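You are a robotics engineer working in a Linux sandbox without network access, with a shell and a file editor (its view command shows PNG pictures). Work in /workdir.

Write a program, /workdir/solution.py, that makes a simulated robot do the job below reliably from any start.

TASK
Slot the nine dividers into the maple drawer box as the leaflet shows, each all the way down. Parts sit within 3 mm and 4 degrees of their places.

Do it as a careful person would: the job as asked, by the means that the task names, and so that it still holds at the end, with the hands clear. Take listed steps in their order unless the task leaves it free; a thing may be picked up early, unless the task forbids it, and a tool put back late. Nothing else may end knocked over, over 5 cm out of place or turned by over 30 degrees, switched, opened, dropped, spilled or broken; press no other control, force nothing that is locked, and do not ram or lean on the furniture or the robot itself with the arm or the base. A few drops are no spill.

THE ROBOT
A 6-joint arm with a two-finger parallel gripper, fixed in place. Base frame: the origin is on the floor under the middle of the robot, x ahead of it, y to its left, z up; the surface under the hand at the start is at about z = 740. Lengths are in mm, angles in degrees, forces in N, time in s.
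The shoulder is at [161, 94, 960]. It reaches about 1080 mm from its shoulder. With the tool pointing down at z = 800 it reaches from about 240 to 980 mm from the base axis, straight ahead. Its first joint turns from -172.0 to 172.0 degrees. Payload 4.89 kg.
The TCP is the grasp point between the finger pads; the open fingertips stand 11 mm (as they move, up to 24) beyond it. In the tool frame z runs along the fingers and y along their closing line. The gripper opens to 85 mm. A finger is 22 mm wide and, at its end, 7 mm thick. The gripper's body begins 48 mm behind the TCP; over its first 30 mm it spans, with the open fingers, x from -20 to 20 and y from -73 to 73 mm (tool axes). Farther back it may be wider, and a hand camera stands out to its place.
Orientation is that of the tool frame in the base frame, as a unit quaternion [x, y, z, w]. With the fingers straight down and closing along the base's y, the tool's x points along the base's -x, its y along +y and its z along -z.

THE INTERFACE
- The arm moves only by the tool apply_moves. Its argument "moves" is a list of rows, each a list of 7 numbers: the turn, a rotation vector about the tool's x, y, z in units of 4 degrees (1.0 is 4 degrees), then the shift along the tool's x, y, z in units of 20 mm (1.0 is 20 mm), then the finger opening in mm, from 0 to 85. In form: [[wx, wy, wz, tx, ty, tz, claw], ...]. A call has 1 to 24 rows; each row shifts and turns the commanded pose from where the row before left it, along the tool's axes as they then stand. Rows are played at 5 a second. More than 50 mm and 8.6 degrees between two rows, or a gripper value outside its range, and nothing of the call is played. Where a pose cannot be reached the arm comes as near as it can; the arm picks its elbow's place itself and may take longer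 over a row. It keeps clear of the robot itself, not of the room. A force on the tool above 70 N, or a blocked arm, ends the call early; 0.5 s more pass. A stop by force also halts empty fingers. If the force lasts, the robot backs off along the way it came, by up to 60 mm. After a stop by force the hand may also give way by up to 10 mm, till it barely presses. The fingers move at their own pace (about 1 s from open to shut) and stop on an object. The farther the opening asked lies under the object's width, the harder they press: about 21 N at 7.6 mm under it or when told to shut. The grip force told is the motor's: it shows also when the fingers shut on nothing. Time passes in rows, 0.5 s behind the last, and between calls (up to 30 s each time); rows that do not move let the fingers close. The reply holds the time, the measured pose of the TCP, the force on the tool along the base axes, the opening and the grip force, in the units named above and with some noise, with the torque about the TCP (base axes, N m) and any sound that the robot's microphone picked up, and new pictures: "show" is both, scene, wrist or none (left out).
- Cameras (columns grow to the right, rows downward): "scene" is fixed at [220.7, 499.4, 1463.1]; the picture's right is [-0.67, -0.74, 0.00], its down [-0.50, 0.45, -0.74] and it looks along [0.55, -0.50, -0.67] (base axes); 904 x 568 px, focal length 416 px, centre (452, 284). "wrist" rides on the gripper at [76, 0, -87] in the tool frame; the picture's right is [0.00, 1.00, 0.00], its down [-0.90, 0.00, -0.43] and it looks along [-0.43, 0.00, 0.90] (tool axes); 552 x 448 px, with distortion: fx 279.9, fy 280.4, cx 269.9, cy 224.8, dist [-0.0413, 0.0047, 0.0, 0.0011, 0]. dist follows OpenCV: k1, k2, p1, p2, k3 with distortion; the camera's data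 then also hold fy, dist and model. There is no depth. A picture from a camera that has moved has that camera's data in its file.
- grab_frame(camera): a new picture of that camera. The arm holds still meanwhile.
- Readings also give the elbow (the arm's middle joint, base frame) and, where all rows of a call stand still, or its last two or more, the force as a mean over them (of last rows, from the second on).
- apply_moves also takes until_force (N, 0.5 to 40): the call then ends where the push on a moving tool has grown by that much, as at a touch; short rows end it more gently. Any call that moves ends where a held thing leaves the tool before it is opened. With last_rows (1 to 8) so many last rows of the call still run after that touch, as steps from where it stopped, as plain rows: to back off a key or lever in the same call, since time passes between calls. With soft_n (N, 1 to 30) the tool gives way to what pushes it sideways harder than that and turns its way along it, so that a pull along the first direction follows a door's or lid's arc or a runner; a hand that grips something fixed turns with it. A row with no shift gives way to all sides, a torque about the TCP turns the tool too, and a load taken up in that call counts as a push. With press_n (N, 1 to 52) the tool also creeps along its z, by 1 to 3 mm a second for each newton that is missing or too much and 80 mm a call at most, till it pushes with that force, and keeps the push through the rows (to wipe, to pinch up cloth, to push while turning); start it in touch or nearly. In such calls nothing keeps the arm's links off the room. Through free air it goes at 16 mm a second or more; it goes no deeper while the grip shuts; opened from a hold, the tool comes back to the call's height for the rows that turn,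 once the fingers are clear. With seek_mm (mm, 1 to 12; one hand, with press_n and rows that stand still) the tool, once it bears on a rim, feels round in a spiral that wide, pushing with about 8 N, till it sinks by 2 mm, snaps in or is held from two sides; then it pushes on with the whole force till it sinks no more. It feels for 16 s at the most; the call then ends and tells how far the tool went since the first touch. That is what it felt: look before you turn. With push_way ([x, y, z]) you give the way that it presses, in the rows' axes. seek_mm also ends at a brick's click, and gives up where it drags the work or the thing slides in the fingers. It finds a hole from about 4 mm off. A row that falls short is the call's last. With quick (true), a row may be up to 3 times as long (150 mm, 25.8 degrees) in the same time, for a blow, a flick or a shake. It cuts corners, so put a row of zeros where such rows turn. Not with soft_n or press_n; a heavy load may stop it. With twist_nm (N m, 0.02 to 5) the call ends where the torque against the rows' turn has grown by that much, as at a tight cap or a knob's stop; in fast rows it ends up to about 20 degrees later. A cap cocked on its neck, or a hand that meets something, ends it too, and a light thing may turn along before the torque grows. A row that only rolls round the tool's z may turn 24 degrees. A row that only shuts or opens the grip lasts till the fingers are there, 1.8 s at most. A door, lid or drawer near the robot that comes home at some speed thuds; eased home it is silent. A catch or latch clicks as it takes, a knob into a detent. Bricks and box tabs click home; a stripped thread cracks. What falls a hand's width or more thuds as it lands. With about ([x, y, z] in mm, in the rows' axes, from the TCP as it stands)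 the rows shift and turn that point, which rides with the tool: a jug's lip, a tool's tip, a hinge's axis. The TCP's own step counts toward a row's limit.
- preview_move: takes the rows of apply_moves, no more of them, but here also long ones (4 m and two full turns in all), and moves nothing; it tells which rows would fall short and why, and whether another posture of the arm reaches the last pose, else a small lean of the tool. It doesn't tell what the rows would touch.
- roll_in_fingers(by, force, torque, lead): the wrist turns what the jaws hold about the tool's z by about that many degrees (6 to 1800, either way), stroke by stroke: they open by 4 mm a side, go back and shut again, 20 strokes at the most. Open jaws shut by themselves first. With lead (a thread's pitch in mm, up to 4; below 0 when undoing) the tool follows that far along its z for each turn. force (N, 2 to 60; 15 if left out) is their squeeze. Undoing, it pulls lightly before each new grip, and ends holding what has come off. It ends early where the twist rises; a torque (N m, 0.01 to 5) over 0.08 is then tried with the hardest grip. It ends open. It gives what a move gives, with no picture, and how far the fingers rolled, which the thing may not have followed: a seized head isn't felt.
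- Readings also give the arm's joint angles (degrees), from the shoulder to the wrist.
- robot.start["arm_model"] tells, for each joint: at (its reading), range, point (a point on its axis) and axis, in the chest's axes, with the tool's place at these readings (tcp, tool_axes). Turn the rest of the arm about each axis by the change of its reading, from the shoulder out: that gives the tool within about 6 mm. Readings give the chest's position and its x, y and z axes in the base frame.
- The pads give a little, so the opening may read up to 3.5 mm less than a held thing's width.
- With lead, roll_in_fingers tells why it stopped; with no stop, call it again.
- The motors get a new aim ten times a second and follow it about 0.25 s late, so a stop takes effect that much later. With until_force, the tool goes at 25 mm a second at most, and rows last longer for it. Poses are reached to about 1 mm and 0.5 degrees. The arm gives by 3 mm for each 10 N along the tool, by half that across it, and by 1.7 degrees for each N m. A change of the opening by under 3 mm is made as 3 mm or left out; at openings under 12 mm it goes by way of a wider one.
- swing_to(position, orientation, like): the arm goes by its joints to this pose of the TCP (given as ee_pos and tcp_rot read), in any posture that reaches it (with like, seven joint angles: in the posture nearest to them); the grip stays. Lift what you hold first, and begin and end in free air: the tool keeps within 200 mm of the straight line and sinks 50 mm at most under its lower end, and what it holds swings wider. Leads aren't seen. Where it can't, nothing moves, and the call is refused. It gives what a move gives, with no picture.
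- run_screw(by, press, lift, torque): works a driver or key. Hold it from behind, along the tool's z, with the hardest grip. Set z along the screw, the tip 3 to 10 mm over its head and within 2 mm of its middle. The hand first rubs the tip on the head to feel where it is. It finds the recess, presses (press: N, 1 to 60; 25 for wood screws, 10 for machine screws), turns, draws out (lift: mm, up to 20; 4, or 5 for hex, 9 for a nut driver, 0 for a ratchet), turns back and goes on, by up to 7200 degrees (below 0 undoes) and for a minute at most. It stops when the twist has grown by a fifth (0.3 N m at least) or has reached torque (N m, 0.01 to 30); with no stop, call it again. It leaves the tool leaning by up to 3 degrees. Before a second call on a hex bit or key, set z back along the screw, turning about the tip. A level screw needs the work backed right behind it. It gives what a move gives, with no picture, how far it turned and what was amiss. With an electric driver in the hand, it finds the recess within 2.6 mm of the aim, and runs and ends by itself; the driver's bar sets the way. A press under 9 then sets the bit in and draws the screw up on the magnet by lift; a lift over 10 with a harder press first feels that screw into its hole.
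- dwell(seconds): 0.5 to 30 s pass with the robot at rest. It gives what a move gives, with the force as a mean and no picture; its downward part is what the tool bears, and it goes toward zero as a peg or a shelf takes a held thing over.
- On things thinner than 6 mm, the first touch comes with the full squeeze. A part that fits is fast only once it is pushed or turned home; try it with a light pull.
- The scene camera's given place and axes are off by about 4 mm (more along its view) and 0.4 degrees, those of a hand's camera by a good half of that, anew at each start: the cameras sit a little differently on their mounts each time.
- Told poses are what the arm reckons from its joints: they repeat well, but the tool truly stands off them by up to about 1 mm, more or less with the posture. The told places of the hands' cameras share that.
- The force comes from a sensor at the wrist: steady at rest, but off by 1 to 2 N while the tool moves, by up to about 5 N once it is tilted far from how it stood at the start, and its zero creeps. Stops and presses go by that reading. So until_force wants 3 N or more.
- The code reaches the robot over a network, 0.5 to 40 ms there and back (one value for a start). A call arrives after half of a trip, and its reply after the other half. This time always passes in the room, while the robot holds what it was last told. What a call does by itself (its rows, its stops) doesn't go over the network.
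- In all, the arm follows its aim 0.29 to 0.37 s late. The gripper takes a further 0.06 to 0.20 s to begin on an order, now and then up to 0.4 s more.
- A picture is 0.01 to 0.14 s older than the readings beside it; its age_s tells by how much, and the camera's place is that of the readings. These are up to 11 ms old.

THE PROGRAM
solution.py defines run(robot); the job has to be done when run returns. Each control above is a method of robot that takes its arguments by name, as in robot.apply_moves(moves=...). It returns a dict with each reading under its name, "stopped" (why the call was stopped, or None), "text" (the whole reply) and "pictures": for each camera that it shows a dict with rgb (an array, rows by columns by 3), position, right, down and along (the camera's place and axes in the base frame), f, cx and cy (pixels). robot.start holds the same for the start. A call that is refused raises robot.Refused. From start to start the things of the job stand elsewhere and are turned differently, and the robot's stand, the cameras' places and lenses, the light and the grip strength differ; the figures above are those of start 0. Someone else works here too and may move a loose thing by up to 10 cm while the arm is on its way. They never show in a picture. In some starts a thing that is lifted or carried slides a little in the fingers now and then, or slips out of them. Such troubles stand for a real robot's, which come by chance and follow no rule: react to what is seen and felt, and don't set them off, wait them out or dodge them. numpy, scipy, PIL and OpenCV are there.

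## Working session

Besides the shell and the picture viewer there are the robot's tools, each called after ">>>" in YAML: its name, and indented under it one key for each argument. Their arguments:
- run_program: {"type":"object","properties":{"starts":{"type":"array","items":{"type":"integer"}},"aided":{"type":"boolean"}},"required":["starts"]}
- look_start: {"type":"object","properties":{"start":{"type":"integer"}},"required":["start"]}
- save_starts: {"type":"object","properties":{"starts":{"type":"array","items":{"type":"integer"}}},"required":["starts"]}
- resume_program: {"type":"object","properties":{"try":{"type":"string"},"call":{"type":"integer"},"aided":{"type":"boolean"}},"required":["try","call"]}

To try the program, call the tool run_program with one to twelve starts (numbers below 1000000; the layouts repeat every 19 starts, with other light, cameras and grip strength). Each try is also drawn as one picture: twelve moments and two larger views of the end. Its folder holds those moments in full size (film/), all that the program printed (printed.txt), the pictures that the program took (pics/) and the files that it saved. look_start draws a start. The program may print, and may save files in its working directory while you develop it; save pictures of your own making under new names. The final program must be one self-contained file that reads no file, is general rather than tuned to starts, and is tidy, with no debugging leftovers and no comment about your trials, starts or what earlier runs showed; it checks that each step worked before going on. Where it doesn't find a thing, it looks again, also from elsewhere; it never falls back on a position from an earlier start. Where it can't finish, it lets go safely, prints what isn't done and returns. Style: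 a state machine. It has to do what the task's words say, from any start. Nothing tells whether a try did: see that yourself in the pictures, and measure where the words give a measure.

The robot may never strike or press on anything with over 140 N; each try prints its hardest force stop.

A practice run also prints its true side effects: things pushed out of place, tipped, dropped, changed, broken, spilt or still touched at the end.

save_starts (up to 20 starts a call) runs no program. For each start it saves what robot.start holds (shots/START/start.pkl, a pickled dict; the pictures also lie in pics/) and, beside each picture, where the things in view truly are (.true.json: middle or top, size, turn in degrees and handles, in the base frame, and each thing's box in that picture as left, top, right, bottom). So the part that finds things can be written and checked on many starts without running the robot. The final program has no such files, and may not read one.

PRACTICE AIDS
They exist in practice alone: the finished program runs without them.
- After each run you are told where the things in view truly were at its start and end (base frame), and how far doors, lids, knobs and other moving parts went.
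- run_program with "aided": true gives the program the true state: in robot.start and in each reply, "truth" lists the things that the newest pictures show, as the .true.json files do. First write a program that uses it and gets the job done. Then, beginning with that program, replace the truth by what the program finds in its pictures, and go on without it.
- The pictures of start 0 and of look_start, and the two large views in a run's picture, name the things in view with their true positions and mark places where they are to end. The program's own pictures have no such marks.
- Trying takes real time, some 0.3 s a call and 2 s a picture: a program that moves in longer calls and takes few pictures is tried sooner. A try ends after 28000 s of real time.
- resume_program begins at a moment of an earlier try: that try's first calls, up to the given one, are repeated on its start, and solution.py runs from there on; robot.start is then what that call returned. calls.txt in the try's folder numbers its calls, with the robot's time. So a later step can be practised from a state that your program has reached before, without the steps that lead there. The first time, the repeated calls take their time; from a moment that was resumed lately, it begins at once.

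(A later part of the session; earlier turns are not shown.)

```bash
cd /workdir && wc -l dev/parts/*.py && cat dev/parts/10_geometry.py dev/parts/20_view.py
```

```text
  266 dev/parts/10_geometry.py
  191 dev/parts/20_view.py
  100 dev/parts/30_drawer.py
  251 dev/parts/40_dividers.py
  174 dev/parts/50_arm.py
  241 dev/parts/60_plan.py
  419 dev/parts/70_job.py
 1642 total
"""Slot nine dividers into a drawer box, guided by the hand camera and the wrist force.

Lengths are in mm and angles in degrees.  A pose is a 4 x 4 matrix.  The drawer's frame
stands on the table under the middle of its inside: x across it, y along it away from the
white front, z up.  A divider's frame is at its middle: x along it, y through it, z to its
top edge.
"""
import collections
import enum
import functools
import itertools
from dataclasses import dataclass

import cv2
import numpy as np
from numpy.linalg import inv, norm
from scipy import ndimage
from scipy.spatial.transform import Rotation

# ------------------------------------------------------------------ the kit and its leaflet

TABLE_Z = 740.0
INSIDE = (122.0, 220.0)          # half sizes of the drawer's inside
WALL, FLOOR, RIM = 13.0, 12.0, 72.0
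FRONT = ((-148.0, -251.0, 0.0), (148.0, -233.0, 98.0))
HANDLE = ((-85.0, -291.0, 40.0), (85.0, -251.0, 62.0))
GROOVE = 7.0
SIDE_GROOVES = {-1: (145, 60, -30, -112), 1: (145, 12, -70, -145)}
END_GROOVES = (-42, 42)
THICK, HEIGHT, NOTCH = 6.0, 56.0, 7.2
ROOT = 0.5                       # a notch reaches this far beyond a divider's middle
CHAMFER = (1.8, 3.4)

# name: length, places of the notches, edge that they open to (1 top, -1 bottom)
KINDS = {
    "first long": (446.0, (-145, -112, -30, 60, 145), 1),
    "second long": (446.0, (-145, -70, 12, 60, 145), 1),
    "full": (250.0, (-42, 42), -1),
    "medium": (181.0, (-7.5, 76.5), -1),
    "short": (97.0, (34.5,), -1),
}

# the leaflet's steps in their order: kind, x, y and turn in the drawer's frame
LEAFLET = (
    ("first long", -42.0, 0, 90), ("second long", 42.0, 0, 90), ("full", 0.0, 145, 0),
    ("medium", -34.5, 60, 0), ("medium", 34.5, -145, 180),
    ("short", -76.5, -30, 0), ("short", -76.5, -112, 0),
    ("short", 76.5, 12, 180), ("short", 76.5, -70, 180),
)

# ------------------------------------------------------------------------- poses and shapes

X, Y, Z = np.eye(3)


def pose(place=(0, 0, 0), turn=(0, 0, 0)):
    """The pose with this place and this rotation vector."""
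    matrix = np.eye(4)
    matrix[:3, :3] = cv2.Rodrigues(np.radians(np.asarray(turn, float)))[0]
    matrix[:3, 3] = place
    return matrix


def frame(place, x, z):
    """The pose with this z axis, and its x axis as near to x as can be."""
    z = unit(z)
    y = unit(np.cross(z, x))
    matrix = pose(place)
    matrix[:3, :3] = np.column_stack([np.cross(y, z), y, z])
    return matrix


def unit(vectors):
    return vectors / np.maximum(norm(vectors, axis=-1, keepdims=True), 1e-9)


def carry(matrix, points):
    return np.asarray(points, float) @ matrix[:3, :3].T + matrix[:3, 3]


def turn_of(matrix):
    return Rotation.from_matrix(matrix[:3, :3]).as_rotvec(degrees=True)


def offset(a, b):
    """Shift and turn from pose a to pose b, in a's axes."""
    step = inv(a) @ b
    return np.r_[step[:3, 3], turn_of(step)]


def nudged(matrix, step):
    return matrix @ pose(step[:3], step[3:])


def raised(matrix, height):
    return pose(Z * height) @ matrix


def grid(low, high, pitch):
    """Points that fill a block, at most a pitch apart."""
    axes = [np.linspace(a, b, int(np.ceil((b - a) / pitch)) + 1) for a, b in zip(low, high)]
    return np.stack(np.meshgrid(*axes, indexing="ij"), -1).reshape(-1, 3)


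class Shape:
    """Blocks that fill a thing, and points on the edges by which it is recognised.

    An edge is given by its ends and, for both faces that meet there, normal and width.
    """

    def __init__(self, blocks, edges=(), pitch=2.5):
        self.blocks = np.array(blocks, float)
        rows = []
        for start, end, (normal_a, width_a), (normal_b, width_b) in edges:
            run = np.subtract(end, start)
            count = max(3, int(norm(run) / pitch))
            margin = min(0.25, 2.5 / norm(run))
            for share in np.linspace(margin, 1 - margin, count):
                rows.append(np.r_[start + share * run, unit(run), normal_a, normal_b,
                                  width_a, width_b])
        rows = np.reshape(rows, (-1, 14))
        self.points, self.tangents = rows[:, :3], rows[:, 3:6]
        self.normals, self.widths = rows[:, 6:12].reshape(-1, 2, 3), rows[:, 12:]
        self.low, self.high = self.blocks[:, 0].min(0), self.blocks[:, 1].max(0)
        self.radius = norm(np.maximum(-self.low, self.high))


def spans(low, high, gaps, width):
    """The stretches from low to high that remain between gaps of this width."""
    cuts = [low, *(g + s * width / 2 for g in sorted(gaps) for s in (-1, 1)), high]
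    return list(zip(cuts[::2], cuts[1::2]))


def drawer_shape():
    (hx, hy), deep = INSIDE, RIM - FLOOR
    ox, oy = hx + WALL, hy + WALL
    blocks = [((-ox, -oy, 0), (ox, oy, FLOOR)), FRONT, HANDLE,
              ((-ox, -oy, 0), (-hx, oy, RIM)), ((hx, -oy, 0), (ox, oy, RIM)),
              ((-ox, -oy, 0), (ox, -hy, RIM)), ((-ox, hy, 0), (ox, oy, RIM))]
    edges = []
    for side in (-1, 1):
        for out, run, half, reach, grooves in ((side * X, Y, hx, hy, SIDE_GROOVES[side]),
                                               (side * Y, X, hy, hx, END_GROOVES)):
            foot, lip = out * half + Z * FLOOR, out * half + Z * RIM
            for a, b in spans(-reach, reach, grooves, GROOVE + 6):
                edges.append((lip + a * run, lip + b * run, (Z, WALL), (-out, deep)))
                edges.append((foot + a * run, foot + b * run, (Z, 200), (-out, deep)))
            for groove, way in itertools.product(grooves, (-1, 1)):
                at = foot + run * (groove + way * GROOVE / 2)
                edges.append((at + Z * 6, at + Z * (deep - 6), (-out, GROOVE), (-out, GROOVE)))
            if out[1] >= 0:
                lip = lip + out * WALL
                edges.append((lip - reach * run, lip + reach * run, (Z, WALL), (out, RIM)))
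    (x0, y0, _), (x1, y1, top) = FRONT
    for y, out in ((y0, -Y), (y1, Y)):
        edges.append((np.r_[x0, y, top], np.r_[x1, y, top], (Z, y1 - y0), (out, top - RIM)))
    return Shape(blocks, edges, 5.0)


def divider_shape(length, notches=(), opens=1):
    hx, hy, hz = length / 2, THICK / 2, HEIGHT / 2
    run, rise = CHAMFER
    half = ((NOTCH / 2 + run, hz), (NOTCH / 2, hz - rise), (NOTCH / 2, -ROOT))
    cut = [(-x, z) for x, z in half] + list(half[::-1])
    cuts = [(notch + x, opens * z) for notch in notches for x, z in cut]
    top, bottom = (cuts[::-1], []) if opens > 0 else ([], cuts)
    outline = [(-hx, rise - hz), (run - hx, -hz), *bottom, (hx - run, -hz), (hx, rise - hz),
               (hx, hz), *top, (-hx, hz)]
    corners = np.array([(x, 0, z) for x, z in outline])
    sides = np.roll(corners, -1, 0) - corners
    faces = list(zip(np.cross(Y, unit(sides)), norm(sides, axis=1)))
    edges = []
    for number, (corner, side) in enumerate(zip(corners, sides)):
        edges.append((corner - hy * Y, corner + hy * Y, faces[number - 1], faces[number]))
        if norm(side) > 2 * NOTCH:
            edges += [(corner + out * hy, corner + side + out * hy,
                       (faces[number][0], THICK), (out, HEIGHT)) for out in (-Y, Y)]
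    whole, toothed = sorted((-opens * hz, -opens * ROOT)), sorted((opens * hz, -opens * ROOT))
    blocks = [((-hx, -hy, whole[0]), (hx, hy, whole[1]))]
    blocks += [((a, -hy, toothed[0]), (b, hy, toothed[1]))
               for a, b in spans(-hx, hx, notches, NOTCH + 2 * run)]
    return Shape(blocks, edges)


def fingertip(opening):
    """How far the fingertips stand beyond the TCP."""
    return 24 - 13 * ((opening - 10) / 75) ** 2


@functools.cache
def hand_shape(opening):
    """The gripper with its camera, in the tool's frame."""
    pad, tip = opening / 2, fingertip(opening)
    finger = [((-11, pad, tip - 38), (11, pad + 7, tip)),
              ((-11, pad, tip - 44), (11, pad + 15, tip - 10)),
              ((-19, pad, -30), (19, min(pad + 28, 73), tip - 42)),
              ((-19, pad, -34), (19, min(pad + 37, 73), -24)),
              ((-19, 0, -48), (19, min(pad + 45, 73), -32))]
    mirrored = [((x0, -y1, z0), (x1, -y0, z1)) for (x0, y0, z0), (x1, y1, z1) in finger]
    body = [((-20, -73, -80), (20, 73, -48)), ((-42, -42, -240), (42, 42, -80)),
            ((42, -25, -125), (104, 25, -78)), ((-62, -25, -122), (-42, 25, -85))]
    return Shape(finger + mirrored + body)


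DRAWER = drawer_shape()
SHAPES = {kind: divider_shape(*data) for kind, data in KINDS.items()}
BLANKS = {length: divider_shape(length) for length, _, _ in KINDS.values()}
COVERS = {length: Shape([(blank.low - 3, blank.high + 3)]) for length, blank in BLANKS.items()}


@dataclass(eq=False)
class Thing:
    shape: Shape
    pose: np.ndarray
    kind: str = ""

    def first_hit(self, eye, rays):
        """How far each ray from the eye goes till it meets the thing, in ray lengths."""
        start = carry(inv(self.pose), eye)
        rates = 1 / (rays @ self.pose[:3, :3] + 1e-12)
        nearest = np.full(rays.shape[:-1], np.inf)
        for low, high in self.shape.blocks:
            a, b = (low - start) * rates, (high - start) * rates
            enter, leave = np.minimum(a, b).max(-1), np.maximum(a, b).min(-1)
            nearest = np.where((enter < leave) & (leave > 0), np.minimum(nearest, enter), nearest)
        return nearest

    def distance(self, points):
        """How far each point lies from the thing."""
        local = carry(inv(self.pose), points)[..., None, :]
        low, high = self.shape.blocks[:, 0], self.shape.blocks[:, 1]
        return norm(np.maximum(np.maximum(low - local, local - high), 0), axis=-1).min(-1)

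    def extents(self, axes):
        """Middles and half sizes of the thing's blocks along these axes."""
        blocks = self.shape.blocks
        return (carry(self.pose, blocks.mean(1)) @ axes.T,
                np.ptp(blocks, axis=1) / 2 @ np.abs(axes @ self.pose[:3, :3]).T)

    def gap(self, other):
        """How far the two things are apart at least; below 0 where they run into each other."""
        middle = carry(inv(other.pose), self.pose[:3, 3])
        rough = norm(middle - np.clip(middle, other.shape.low, other.shape.high)) - self.shape.radius
        if rough > 30:
            return rough
        mine, theirs = self.pose[:3, :3].T, other.pose[:3, :3].T
        crosses = np.cross(mine[:, None], theirs).reshape(-1, 3)
        axes = np.vstack([mine, theirs, unit(crosses[norm(crosses, axis=1) > 0.05])])
        (middle_a, half_a), (middle_b, half_b) = self.extents(axes), other.extents(axes)
        return (np.abs(middle_a[:, None] - middle_b) - half_a[:, None] - half_b).max(-1).min()

    @property
    def lowest(self):
        middles, halves = self.extents(Z[None])
        return (middles - halves).min()

    @property
    def highest(self):
        middles, halves = self.extents(Z[None])
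        return (middles + halves).max()

    def at(self, place):
        return Thing(self.shape, place, self.kind)



# ----------------------------------------------------------------------------------- seeing

RED = 0.07      # what is this much redder than the table is a divider's wood
PLAIN = 0.04    # what is less red than this is none
STEP = 0.25     # pixels between the readings across an edge


def told_pose(picture):
    return frame(picture["position"], picture["right"], np.array(picture["along"]))


class View:
    """One picture with its camera.  The opening is given for pictures of the hand camera."""

    def __init__(self, picture, opening=None):
        self.pose = self.told = told_pose(picture)
        self.focal = np.array([picture["f"], picture.get("fy", picture["f"])])
        self.centre = np.array([picture["cx"], picture["cy"]])
        self.dist = np.array(picture.get("dist", np.zeros(5)), float)
        rgb = np.asarray(picture["rgb"], np.float32)
        self.size = np.array(rgb.shape[1::-1])
        self.colours = cv2.GaussianBlur(rgb, (0, 0), 0.7)
        self.free = self.beside_fingers(opening)
        green = self.colours[..., 1]
        bright = self.free & (green >= np.median(green[self.free]))
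        self.table = np.median(self.colours[bright], axis=0)
        self.redness = self.tints(self.colours) @ np.float32([1, -1.335, 0.38])

    def tints(self, colours):
        """Colours as logarithms, relative to the table's colour."""
        return np.log((colours + 8) / (self.table + 8))

    def beside_fingers(self, opening):
        """The mask of what the gripper leaves free."""
        free = np.zeros(self.size[::-1], np.uint8)
        free[3:-3, 3:-3] = 1
        if opening is not None:
            wide, gap = 35 + 1.15 * opening, 2 + 1.15 * opening
            half = np.array([(gap, 12), (wide, 12), (wide + 12, 70), (wide + 70, 72),
                             (300, 165), (300, 240), (0, 240), (0, 160), (gap * 0.8, 160)])
            if opening < 12:
                half = np.vstack([half[:-3], [(0, 240), (0, 12)]])
            for side in (-1, 1):
                cv2.fillPoly(free, [np.int32(self.centre + half * (side, 1))], 0)
        return free > 0

    def uncover(self, corners):
        """Count what shows between these points as free of the gripper."""
        outline = np.int32(self.project(corners))
        self.free = cv2.fillPoly(np.uint8(self.free), [outline], 1) > 0

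    @property
    def eye(self):
        return self.pose[:3, 3]

    def project(self, points):
        local = (points - self.eye) @ self.pose[:3, :3]
        depth = np.maximum(local[..., 2], 0.3 * norm(local, axis=-1) + 1e-6)
        x, y = local[..., 0] / depth, local[..., 1] / depth
        k1, k2, p1, p2, k3 = self.dist
        r = x * x + y * y
        scale = 1 + r * (k1 + r * (k2 + r * k3))
        bent = np.stack([x * scale + 2 * p1 * x * y + p2 * (r + 2 * x * x),
                         y * scale + 2 * p2 * x * y + p1 * (r + 2 * y * y)], -1)
        return np.where(local[..., 2:] > 0, bent * self.focal + self.centre, -1e3)

    def sample(self, image, pixels, method=cv2.INTER_LINEAR):
        """The image's values at these pixels, given as an array of any shape."""
        flat = pixels.reshape(-1, 2).astype(np.float32)
        padded = np.zeros((len(flat) // 1024 + 1, 1024, 2), np.float32)
        padded.reshape(-1, 2)[:len(flat)] = flat
        values = cv2.remap(image.astype(np.float32, copy=False), padded, None, method)
        values = values.reshape(-1, *image.shape[2:])[:len(flat)]
        return values.reshape(pixels.shape[:-1] + image.shape[2:])

    def shows(self, points, things=()):
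        """Which points are in the picture, and hidden neither by the gripper nor by things."""
        shown = self.sample(self.free, self.project(points), cv2.INTER_NEAREST) > 0
        for thing in things:
            rays = points[shown] - self.eye
            shown[shown] = thing.first_hit(self.eye, rays) > 1 - 1.5 / norm(rays, axis=-1)
        return shown

    def scan(self, thing, reach, others=(), by_outline=False):
        """Read the picture across the thing's edges, up to reach pixels to either side."""
        shape, axes = thing.shape, thing.pose[:3, :3]
        points, tangents = carry(thing.pose, shape.points), shape.tangents @ axes.T
        normals, rays = shape.normals @ axes.T, self.eye - points
        square = unit(rays - tangents * (rays * tangents).sum(1, keepdims=True))
        facing = np.einsum("nkj,nj->nk", normals, square)
        spread = facing * shape.widths * self.focal[0] / norm(rays, axis=1)[:, None]
        outline = (spread.max(1) > 0) & (spread.min(1) <= 0)
        usable = outline if by_outline else outline | (spread.min(1) > 3.5)
        usable = usable & (np.abs((unit(rays) * tangents).sum(1)) < 0.992)
        usable[usable] = self.shows(points[usable], [thing, *others])
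        points, tangents, normals = points[usable], tangents[usable], normals[usable]

        pixels = self.project(points)
        along = unit(self.project(points + 0.1 * tangents) - pixels)
        across = along[:, ::-1] * (-1, 1)
        slopes = np.stack([((self.project(points + 0.1 * axis) - pixels) * across).sum(1) / 0.1
                           for axis in (X, Y, Z)], 1)
        outward = np.where((slopes * normals.sum(1)).sum(1) < 0, -1, 1)[:, None]
        steps = np.arange(-reach - 0.75, reach + 0.76, STEP)
        line = pixels[:, None] + steps[:, None] * (across * outward)[:, None]
        image = np.clip(self.redness, 0, 2 * RED) if by_outline else self.colours
        profile = sum(self.sample(image, line + side * along[:, None], cv2.INTER_CUBIC)
                      for side in (-0.8, 0, 0.8)) / 3
        change = profile[:, 4:] - profile[:, :-4]
        strength = -change * 200 if by_outline else norm(change, axis=2)
        return Scan(points, slopes * outward, strength, reach)


class Scan:
    """Edge points in a view, how a shift moves each across its edge, and the edges near it."""

    def __init__(self, points, slopes, strength, reach):
        self.points, self.slopes = points, slopes
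        before, middle, after = strength[:, :-2], strength[:, 1:-1], strength[:, 2:]
        self.peaks = middle * ((middle >= before) & (middle >= after) & (middle > 3.5))
        steps = np.linspace(-reach, reach, middle.shape[1])
        best = np.argmax(self.peaks * np.exp(-0.5 * (steps / reach) ** 2), 1)
        at = np.arange(len(points)), best
        bend = np.minimum(before[at] - 2 * middle[at] + after[at], -1e-6)
        self.misses = steps[best] + STEP * np.clip(0.5 * (before[at] - after[at]) / bend, -1, 1)
        self.found = self.peaks[at] > 0

    def levers(self, moved):
        """How a shift and turn of this pose moves points that ride on it across their edges."""
        slopes = self.slopes @ moved[:3, :3]
        arms = carry(inv(moved), self.points)
        return np.hstack([slopes, np.radians(np.cross(arms, slopes))])


def vote(rows, peaks, spread):
    """The step, within the spread, that brings the most points onto edges."""
    if not len(rows):
        return np.zeros(len(spread))
    chance = np.random.default_rng(0)
    chosen = chance.permutation(len(rows))[:300]
    rows, peaks = np.float32(rows[chosen] / STEP), np.minimum(peaks[chosen], 14)
    starts, last = np.arange(len(rows)) * peaks.shape[1], peaks.shape[1] - 1
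    best = np.zeros((1, len(spread)))
    for share, blur, count in ((1, 1.5, 12000), (0.25, 1.0, 4000), (0.08, 0.6, 2000)):
        gains = ndimage.gaussian_filter1d(peaks, blur / STEP, axis=1, mode="constant")
        gains[:, [0, -1]] = 0
        tries = best[chance.integers(len(best), size=count)]
        tries = np.vstack([best, tries + chance.uniform(-share, share, tries.shape) * spread])
        columns = np.clip(np.float32(tries) @ rows.T + (last + 1) / 2, 0, last).astype(np.int32)
        best = tries[np.argsort(-gains.ravel()[columns + starts].sum(1))[:12]]
    return best[0]


def solve(rows, misses, drift, leeway, scale):
    """The step that best takes up the misses, ignoring outliers, within the leeway."""
    step = np.zeros(len(leeway))
    firmness = 1 / np.square(leeway)
    for width in scale * np.array([3, 2, 1, 1, 1]):
        weighted = rows.T / (1 + ((misses - rows @ step) / width) ** 2)
        step = np.linalg.solve(weighted @ rows + np.diag(firmness),
                               weighted @ misses - firmness * drift)
    return step


def search(thing, views, spread, reach, others=(), by_outline=False):
    """The thing, moved by up to the spread to where its edges roughly meet those in the views."""
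    scans = [view.scan(thing, reach, others, by_outline) for view in views]
    step = vote(np.vstack([scan.levers(thing.pose) for scan in scans]),
                np.vstack([scan.peaks for scan in scans]), np.array(spread, float))
    return thing.at(nudged(thing.pose, step))


def fit(thing, views, leeway, others=(), reaches=(3, 2, 2), expected=None):
    """The thing, moved so that its edges lie exactly on those in the views."""
    expected = thing.pose if expected is None else expected
    for reach in reaches:
        scans = [view.scan(thing, reach, others) for view in views]
        step = solve(np.vstack([scan.levers(thing.pose)[scan.found] for scan in scans]),
                     np.concatenate([scan.misses[scan.found] for scan in scans]),
                     offset(expected, thing.pose), np.array(leeway, float), reach / 5)
        thing = thing.at(nudged(thing.pose, step))
    return thing


def support(thing, views, others=()):
    """The share of the thing's edge points in view that lie on an edge."""
    scans = [view.scan(thing, 2, others) for view in views]
    hits = np.concatenate([scan.found & (np.abs(scan.misses) < 0.8) for scan in scans])
    return hits.sum() / max(len(hits), 20)
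```

```bash
cd /workdir && cat dev/parts/40_dividers.py
```

```text
def has_a_say(view, points, things):
    """Which points the view shows with none of the known dividers in the line of sight."""
    say = view.shows(points, [thing for thing in things if not thing.kind])
    for thing in things:
        if thing.kind:
            cover = Thing(COVERS[KINDS[thing.kind][0]], thing.pose)
            say[say] = np.isinf(cover.first_hit(view.eye, points[say] - view.eye))
    return say


def red_points(points, views, things, slack):
    """The points that look red from all sides, within a slack of so many pixels."""
    votes = np.zeros(len(points), int)
    for view in views:
        index = np.flatnonzero(has_a_say(view, points, things))
        redness = ndimage.maximum_filter(cv2.blur(view.redness, (2, 2)), 2 * slack + 1)
        seen = view.sample(redness, view.project(points[index]) + 0.5)
        votes[index] += seen > RED
        plain = index[seen < PLAIN]
        points, votes = np.delete(points, plain, 0), np.delete(votes, plain)
    return points[votes >= 3]


def red_lumps(views, drawer, known):
    """Clouds of points, largest first, in which dividers lie that are not known yet."""
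    corner = drawer.pose[:3, 3] - (405, 675, 0)
    points = grid(corner + Z * 5.5, corner + (810, 1350, 158.5), 9)
    points = red_points(points, views, [drawer, *known], 4)
    points = (points[:, None] + grid([-3] * 3, [3] * 3, 3)).reshape(-1, 3)
    points = red_points(points, views, [drawer, *known], 1)
    if not len(points):
        return []
    cells = tuple(np.int32((points - points.min(0)) / 6 + 0.1).T)
    filled = np.zeros(np.max(cells, 1) + 1, bool)
    filled[cells] = True
    labels = ndimage.label(filled, np.ones((3, 3, 3)))[0][cells]
    sizes = np.bincount(labels)
    return [points[labels == label] for label in np.argsort(-sizes) if sizes[label] > 150]


def slabs(lump):
    """Poses and lengths of flat plates in the cloud, the clearest first."""
    chance = np.random.default_rng(0)
    some = lump[chance.permutation(len(lump))[:2500]]
    a, b, c = some[chance.integers(len(some), size=(3, 900))]
    normals = unit(np.cross(b - a, np.vstack([(c - a)[:600], np.tile(Z, (300, 1))])))
    normals[:30] = Z
    gaps = np.abs(normals @ some.T - (normals * a).sum(1, keepdims=True))
    inside = gaps < 4
    merit = inside.sum(1) - 0.7 * ((gaps > 5) & (gaps < 9)).sum(1) - 1e9 * (norm(normals, axis=1) < 0.5)
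    for _ in range(3):
        best = np.argmax(merit)
        points = lump[np.abs((lump - a[best]) @ normals[best]) < 4.5]
        if merit[best] < -1e6 or len(points) < 100:
            return
        merit[(inside & inside[best]).sum(1) > 0.5 * inside.sum(1)] = -1e9
        middle = points.mean(0)
        axes = np.linalg.svd(points - middle, full_matrices=False)[2]
        flat = np.int32(((points - middle) @ axes[:2].T + 1000) / 3)
        filled = np.zeros(flat.max(0) + 1, np.uint8)
        filled[tuple(flat.T)] = 1
        labels = ndimage.label(cv2.morphologyEx(filled, cv2.MORPH_CLOSE, np.ones((5, 5))))[0]
        labels = labels[tuple(flat.T)]
        points = points[labels == np.bincount(labels).argmax()]
        centre, sizes, angle = cv2.minAreaRect(np.float32((points - middle) @ axes[:2].T))
        angle = np.radians(angle + (90 if sizes[1] > sizes[0] else 0))
        along = np.cos(angle) * axes[0] + np.sin(angle) * axes[1]
        yield frame(middle + centre @ axes[:2], along, np.cross(along, axes[2])), sorted(sizes)


def face_points(thing, xs, zs):
    return carry(thing.pose, np.stack(np.broadcast_arrays(xs, 0.0, zs), -1))


def plain_shares(thing, xs, views, others):
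    """For each view that shows these stretches of the divider's plane, how much is not red."""
    points = face_points(thing, np.array(xs)[:, None], np.linspace(-25, 25, 9)).reshape(-1, 3)
    shares = []
    for view in views:
        shown = has_a_say(view, points, others)
        if shown.mean() > 0.2:
            shares.append(np.mean(view.sample(view.redness, view.project(points[shown])) < PLAIN))
    return shares


def is_there(thing, views, others):
    """Whether the views show red wood all over the divider's face, and none beyond its ends."""
    end = thing.shape.high[0]
    beyond = [(end + 4, end + 7), (end + 13, end + 16)] if 2 * end < max(BLANKS) else []
    for way in (-1, 1):
        for xs in (np.linspace(0, end - 3, 16), (end - 6, end - 3)):
            shares = plain_shares(thing, way * np.array(xs), views, others)
            if len(shares) < 2 or np.percentile(shares, 70) > 0.3:
                return False
        for xs in beyond:
            if max(plain_shares(thing, way * np.array(xs), views, others), default=0) < 0.6:
                return False
    return support(thing, views, others) > 0.6


def read_notches(blank, views, others):
    """The divider of this outline, by where its notches are, and how sure that is."""
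    length = 2 * blank.shape.high[0]

    def contrast(x, z):
        points = face_points(blank, x + np.array([0, -1.5, 1.5, -8, 8])[:, None],
                             z * np.linspace(3, 11, 5))
        marks = []
        for view in views:
            ray = unit(carry(inv(blank.pose), view.eye) - X * x)
            shown = view.shows(points.reshape(-1, 3), others).reshape(5, 5).all(0)
            if abs(ray[1]) > 0.25 and abs(ray[0]) < 1.2 * abs(ray[1]) and shown.sum() > 1:
                colours = view.tints(view.sample(view.colours, view.project(points[:, shown])))
                apart = norm(colours[:3, None] - colours[3:], axis=-1).min(1).max(0)
                marks.append(np.median(apart))
        return np.mean(sorted(marks)[-2:]) if marks else np.nan

    readings = []
    for kind, (size, notches, opens) in KINDS.items():
        for sx, sz in itertools.product((1, -1) if kind != "full" else (1,), (1, -1)):
            if size == length:
                places = {(sx * notch, sz * opens) for notch in notches}
                turned = blank.pose @ np.diag([sx, sx * sz, sz, 1])
                readings.append((Thing(SHAPES[kind], turned, kind), places))
    marks = {place: contrast(*place) for place in set().union(*(places for _, places in readings))}
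    evidence = {place: np.nan_to_num(np.clip(mark / 0.25 - 1, -1, 1)) for place, mark in marks.items()}
    scores = np.array([sum(evidence[place] for place in places) for _, places in readings])
    second, first = np.argsort(scores)[-2:]
    return readings[first][0], scores[first] - scores[second]


def seeds(place, wide, long):
    """Blank dividers that may fill a plate of this pose and size."""
    if abs(place[2, 1]) < 0.2:
        place = frame(place[:3, 3], place[:3, 0], np.cross(place[:3, 0], place[:3, 1] * (1, 1, 0)))
    for length in sorted(BLANKS, key=lambda length: abs(np.log(length / long)))[:2]:
        if 0.55 < length / long < 1.9:
            along, across = abs(length - long) / 2, abs(HEIGHT - wide) / 2
            yield [Thing(BLANKS[length], place @ pose((x, 0, z)))
                   for x in ((0,) if along < 10 else (-along, along))
                   for z in ((0,) if across < 5 else (-across, 0, across))]


def settle(blank, views, others):
    """How well the blank divider meets the edges in the views at best, and where."""
    swing = 250 / blank.shape.high[0]
    blank = search(blank, views, (10, 5, 7, 7, swing, swing), 12, others, by_outline=True)
    blank = fit(blank, views, (5, 5, 5, 5, 3, 3), others, (3, 3, 2))
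    return support(blank, views, others), blank


def explain(lump, views, others):
    """A divider that lies in the cloud and how sure its way round is, or None."""
    views = [view for view in views if view.shows(lump[::10], others[:1]).mean() > 0.15]
    for place, sizes in slabs(lump):
        for blanks in seeds(place, *sizes):
            tries = [settle(blank, views, others) for blank in blanks]
            tries.append(settle(max(tries, key=lambda entry: entry[0])[1], views, others))
            share, blank = max(tries, key=lambda entry: entry[0])
            if is_there(blank, views, others) and not any(overlap(blank, o) for o in others):
                divider, sureness = read_notches(blank, views, others)
                return fit(divider, views, (2, 2, 2, 2, 1, 1), others, (2, 2)), sureness
    return None


def overlap(divider, other):
    """Whether the divider would share much of its room with the other thing."""
    points = grid(divider.shape.low * (1, 0, 1), divider.shape.high * (1, 0, 1), 8)
    return np.mean(other.distance(carry(divider.pose, points)) < 1) > 0.25


def find_dividers(views, drawer, known):
    """Dividers besides the known ones, each with its sureness, and the red lumps left over."""
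    found, barren = {}, []
    while len(known) + len(found) < len(LEAFLET):
        before = len(found)
        lumps = red_lumps(views, drawer, [*known, *found])[:8]
        for lump in lumps:
            if len(lump) in barren or len(known) + len(found) == len(LEAFLET):
                continue
            result = explain(lump, views, [drawer, *known, *found])
            if result:
                found[result[0]] = result[1]
            else:
                barren.append(len(lump))
        if len(found) == before:
            return found, lumps
    return found, []


def matches(divider, view, others=(), width=0.7):
    """How well a view from above meets the divider's long edges, and its ends and notches."""
    scan = view.scan(divider, 1 + 1.5 * width, others)
    hits = scan.found * np.exp(-(scan.misses / width) ** 2)
    slopes = np.abs(scan.slopes @ divider.pose[:3, :3])
    ends = slopes[:, 0] > slopes[:, 1] + 0.05
    return hits[~ends].sum() / max((~ends).sum(), 20), hits[ends].sum() / max(ends.sum(), 6)


def relocate(divider, view, others):
    """The divider where this close view shows it, a few mm off at most, or None."""
    steep = divider.pose[2, :3] ** 2
    leeway = np.r_[3 - 2.6 * steep, 0.25 + 0.75 * steep]
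    starts = divider, search(divider, [view], np.r_[4 * (1 - steep), 0.8 * steep], 12, others)
    still, moved = (fit(start, [view], leeway, others, expected=divider.pose) for start in starts)
    gain = sum(matches(moved, view, others)) - sum(matches(still, view, others))
    seen = moved if gain > 0.1 else still
    sides, ends = matches(seen, view, others)
    trace("locate", offset(divider.pose, seen.pose), sides, ends, gain) #dev
    return seen if sides > 0.45 and ends > 0.2 else None


def corner_misses(divider, goal):
    """How far the divider's two lower corners are from their places, in the goal's axes."""
    corners = divider.shape.high * np.array([(-1, 0, -1), (1, 0, -1)])
    return np.abs(carry(inv(goal) @ divider.pose, corners) - corners)


def see_seated(divider, views, others):
    """The divider as the views show it in its seat, or None if it is not there."""
    seen = fit(divider, views, (2, 2, 3, 1, 1, 1), others)
    trace("seated", divider.kind, corner_misses(seen, divider.pose).ravel(), support(seen, views, others)) #dev
    near = corner_misses(seen, divider.pose).max() < 4
    return seen if near and support(seen, views, others) > 0.5 else None


def see_held(expected, view, tool):
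    """The divider between the fingers, where it may have slid or swung, and how well it matches."""
    pads = tool @ pose(Z * 7)
    view.uncover(carry(tool, [(-17, -6, -10), (-17, 6, -10), (-52, 6, -10), (-52, -6, -10)]))

    def score(divider, width=0.35):
        sides, ends = matches(divider, view, (), width)
        return sides + ends / 4

    def merit(divider, width=0.35):
        slide = offset(pads, divider.pose @ inv(expected.pose) @ pads)
        return score(divider, width) - 0.004 / width * norm(slide)

    def refine(start, shift, swing):
        return fit(start, [view], (shift, 2, shift, 0.2, swing, 0.3), reaches=(4, 3, 2, 2, 2))

    still = refine(expected, 1.5, 0.4)
    starts = [still.at(pads @ pose((x, 0, z), Y * swing) @ inv(pads) @ still.pose)
              for x in (-3, 0, 3) for z in (-2, 1, 4, 7) for swing in np.arange(-13.5, 14, 1.5)]
    starts.sort(key=lambda start: -merit(start, 2.0))
    moved = max((refine(start, 10, 10) for start in starts[:14]), key=merit)
    seen = moved if merit(moved) > merit(still) + 0.06 else still
    return seen, score(seen)
```

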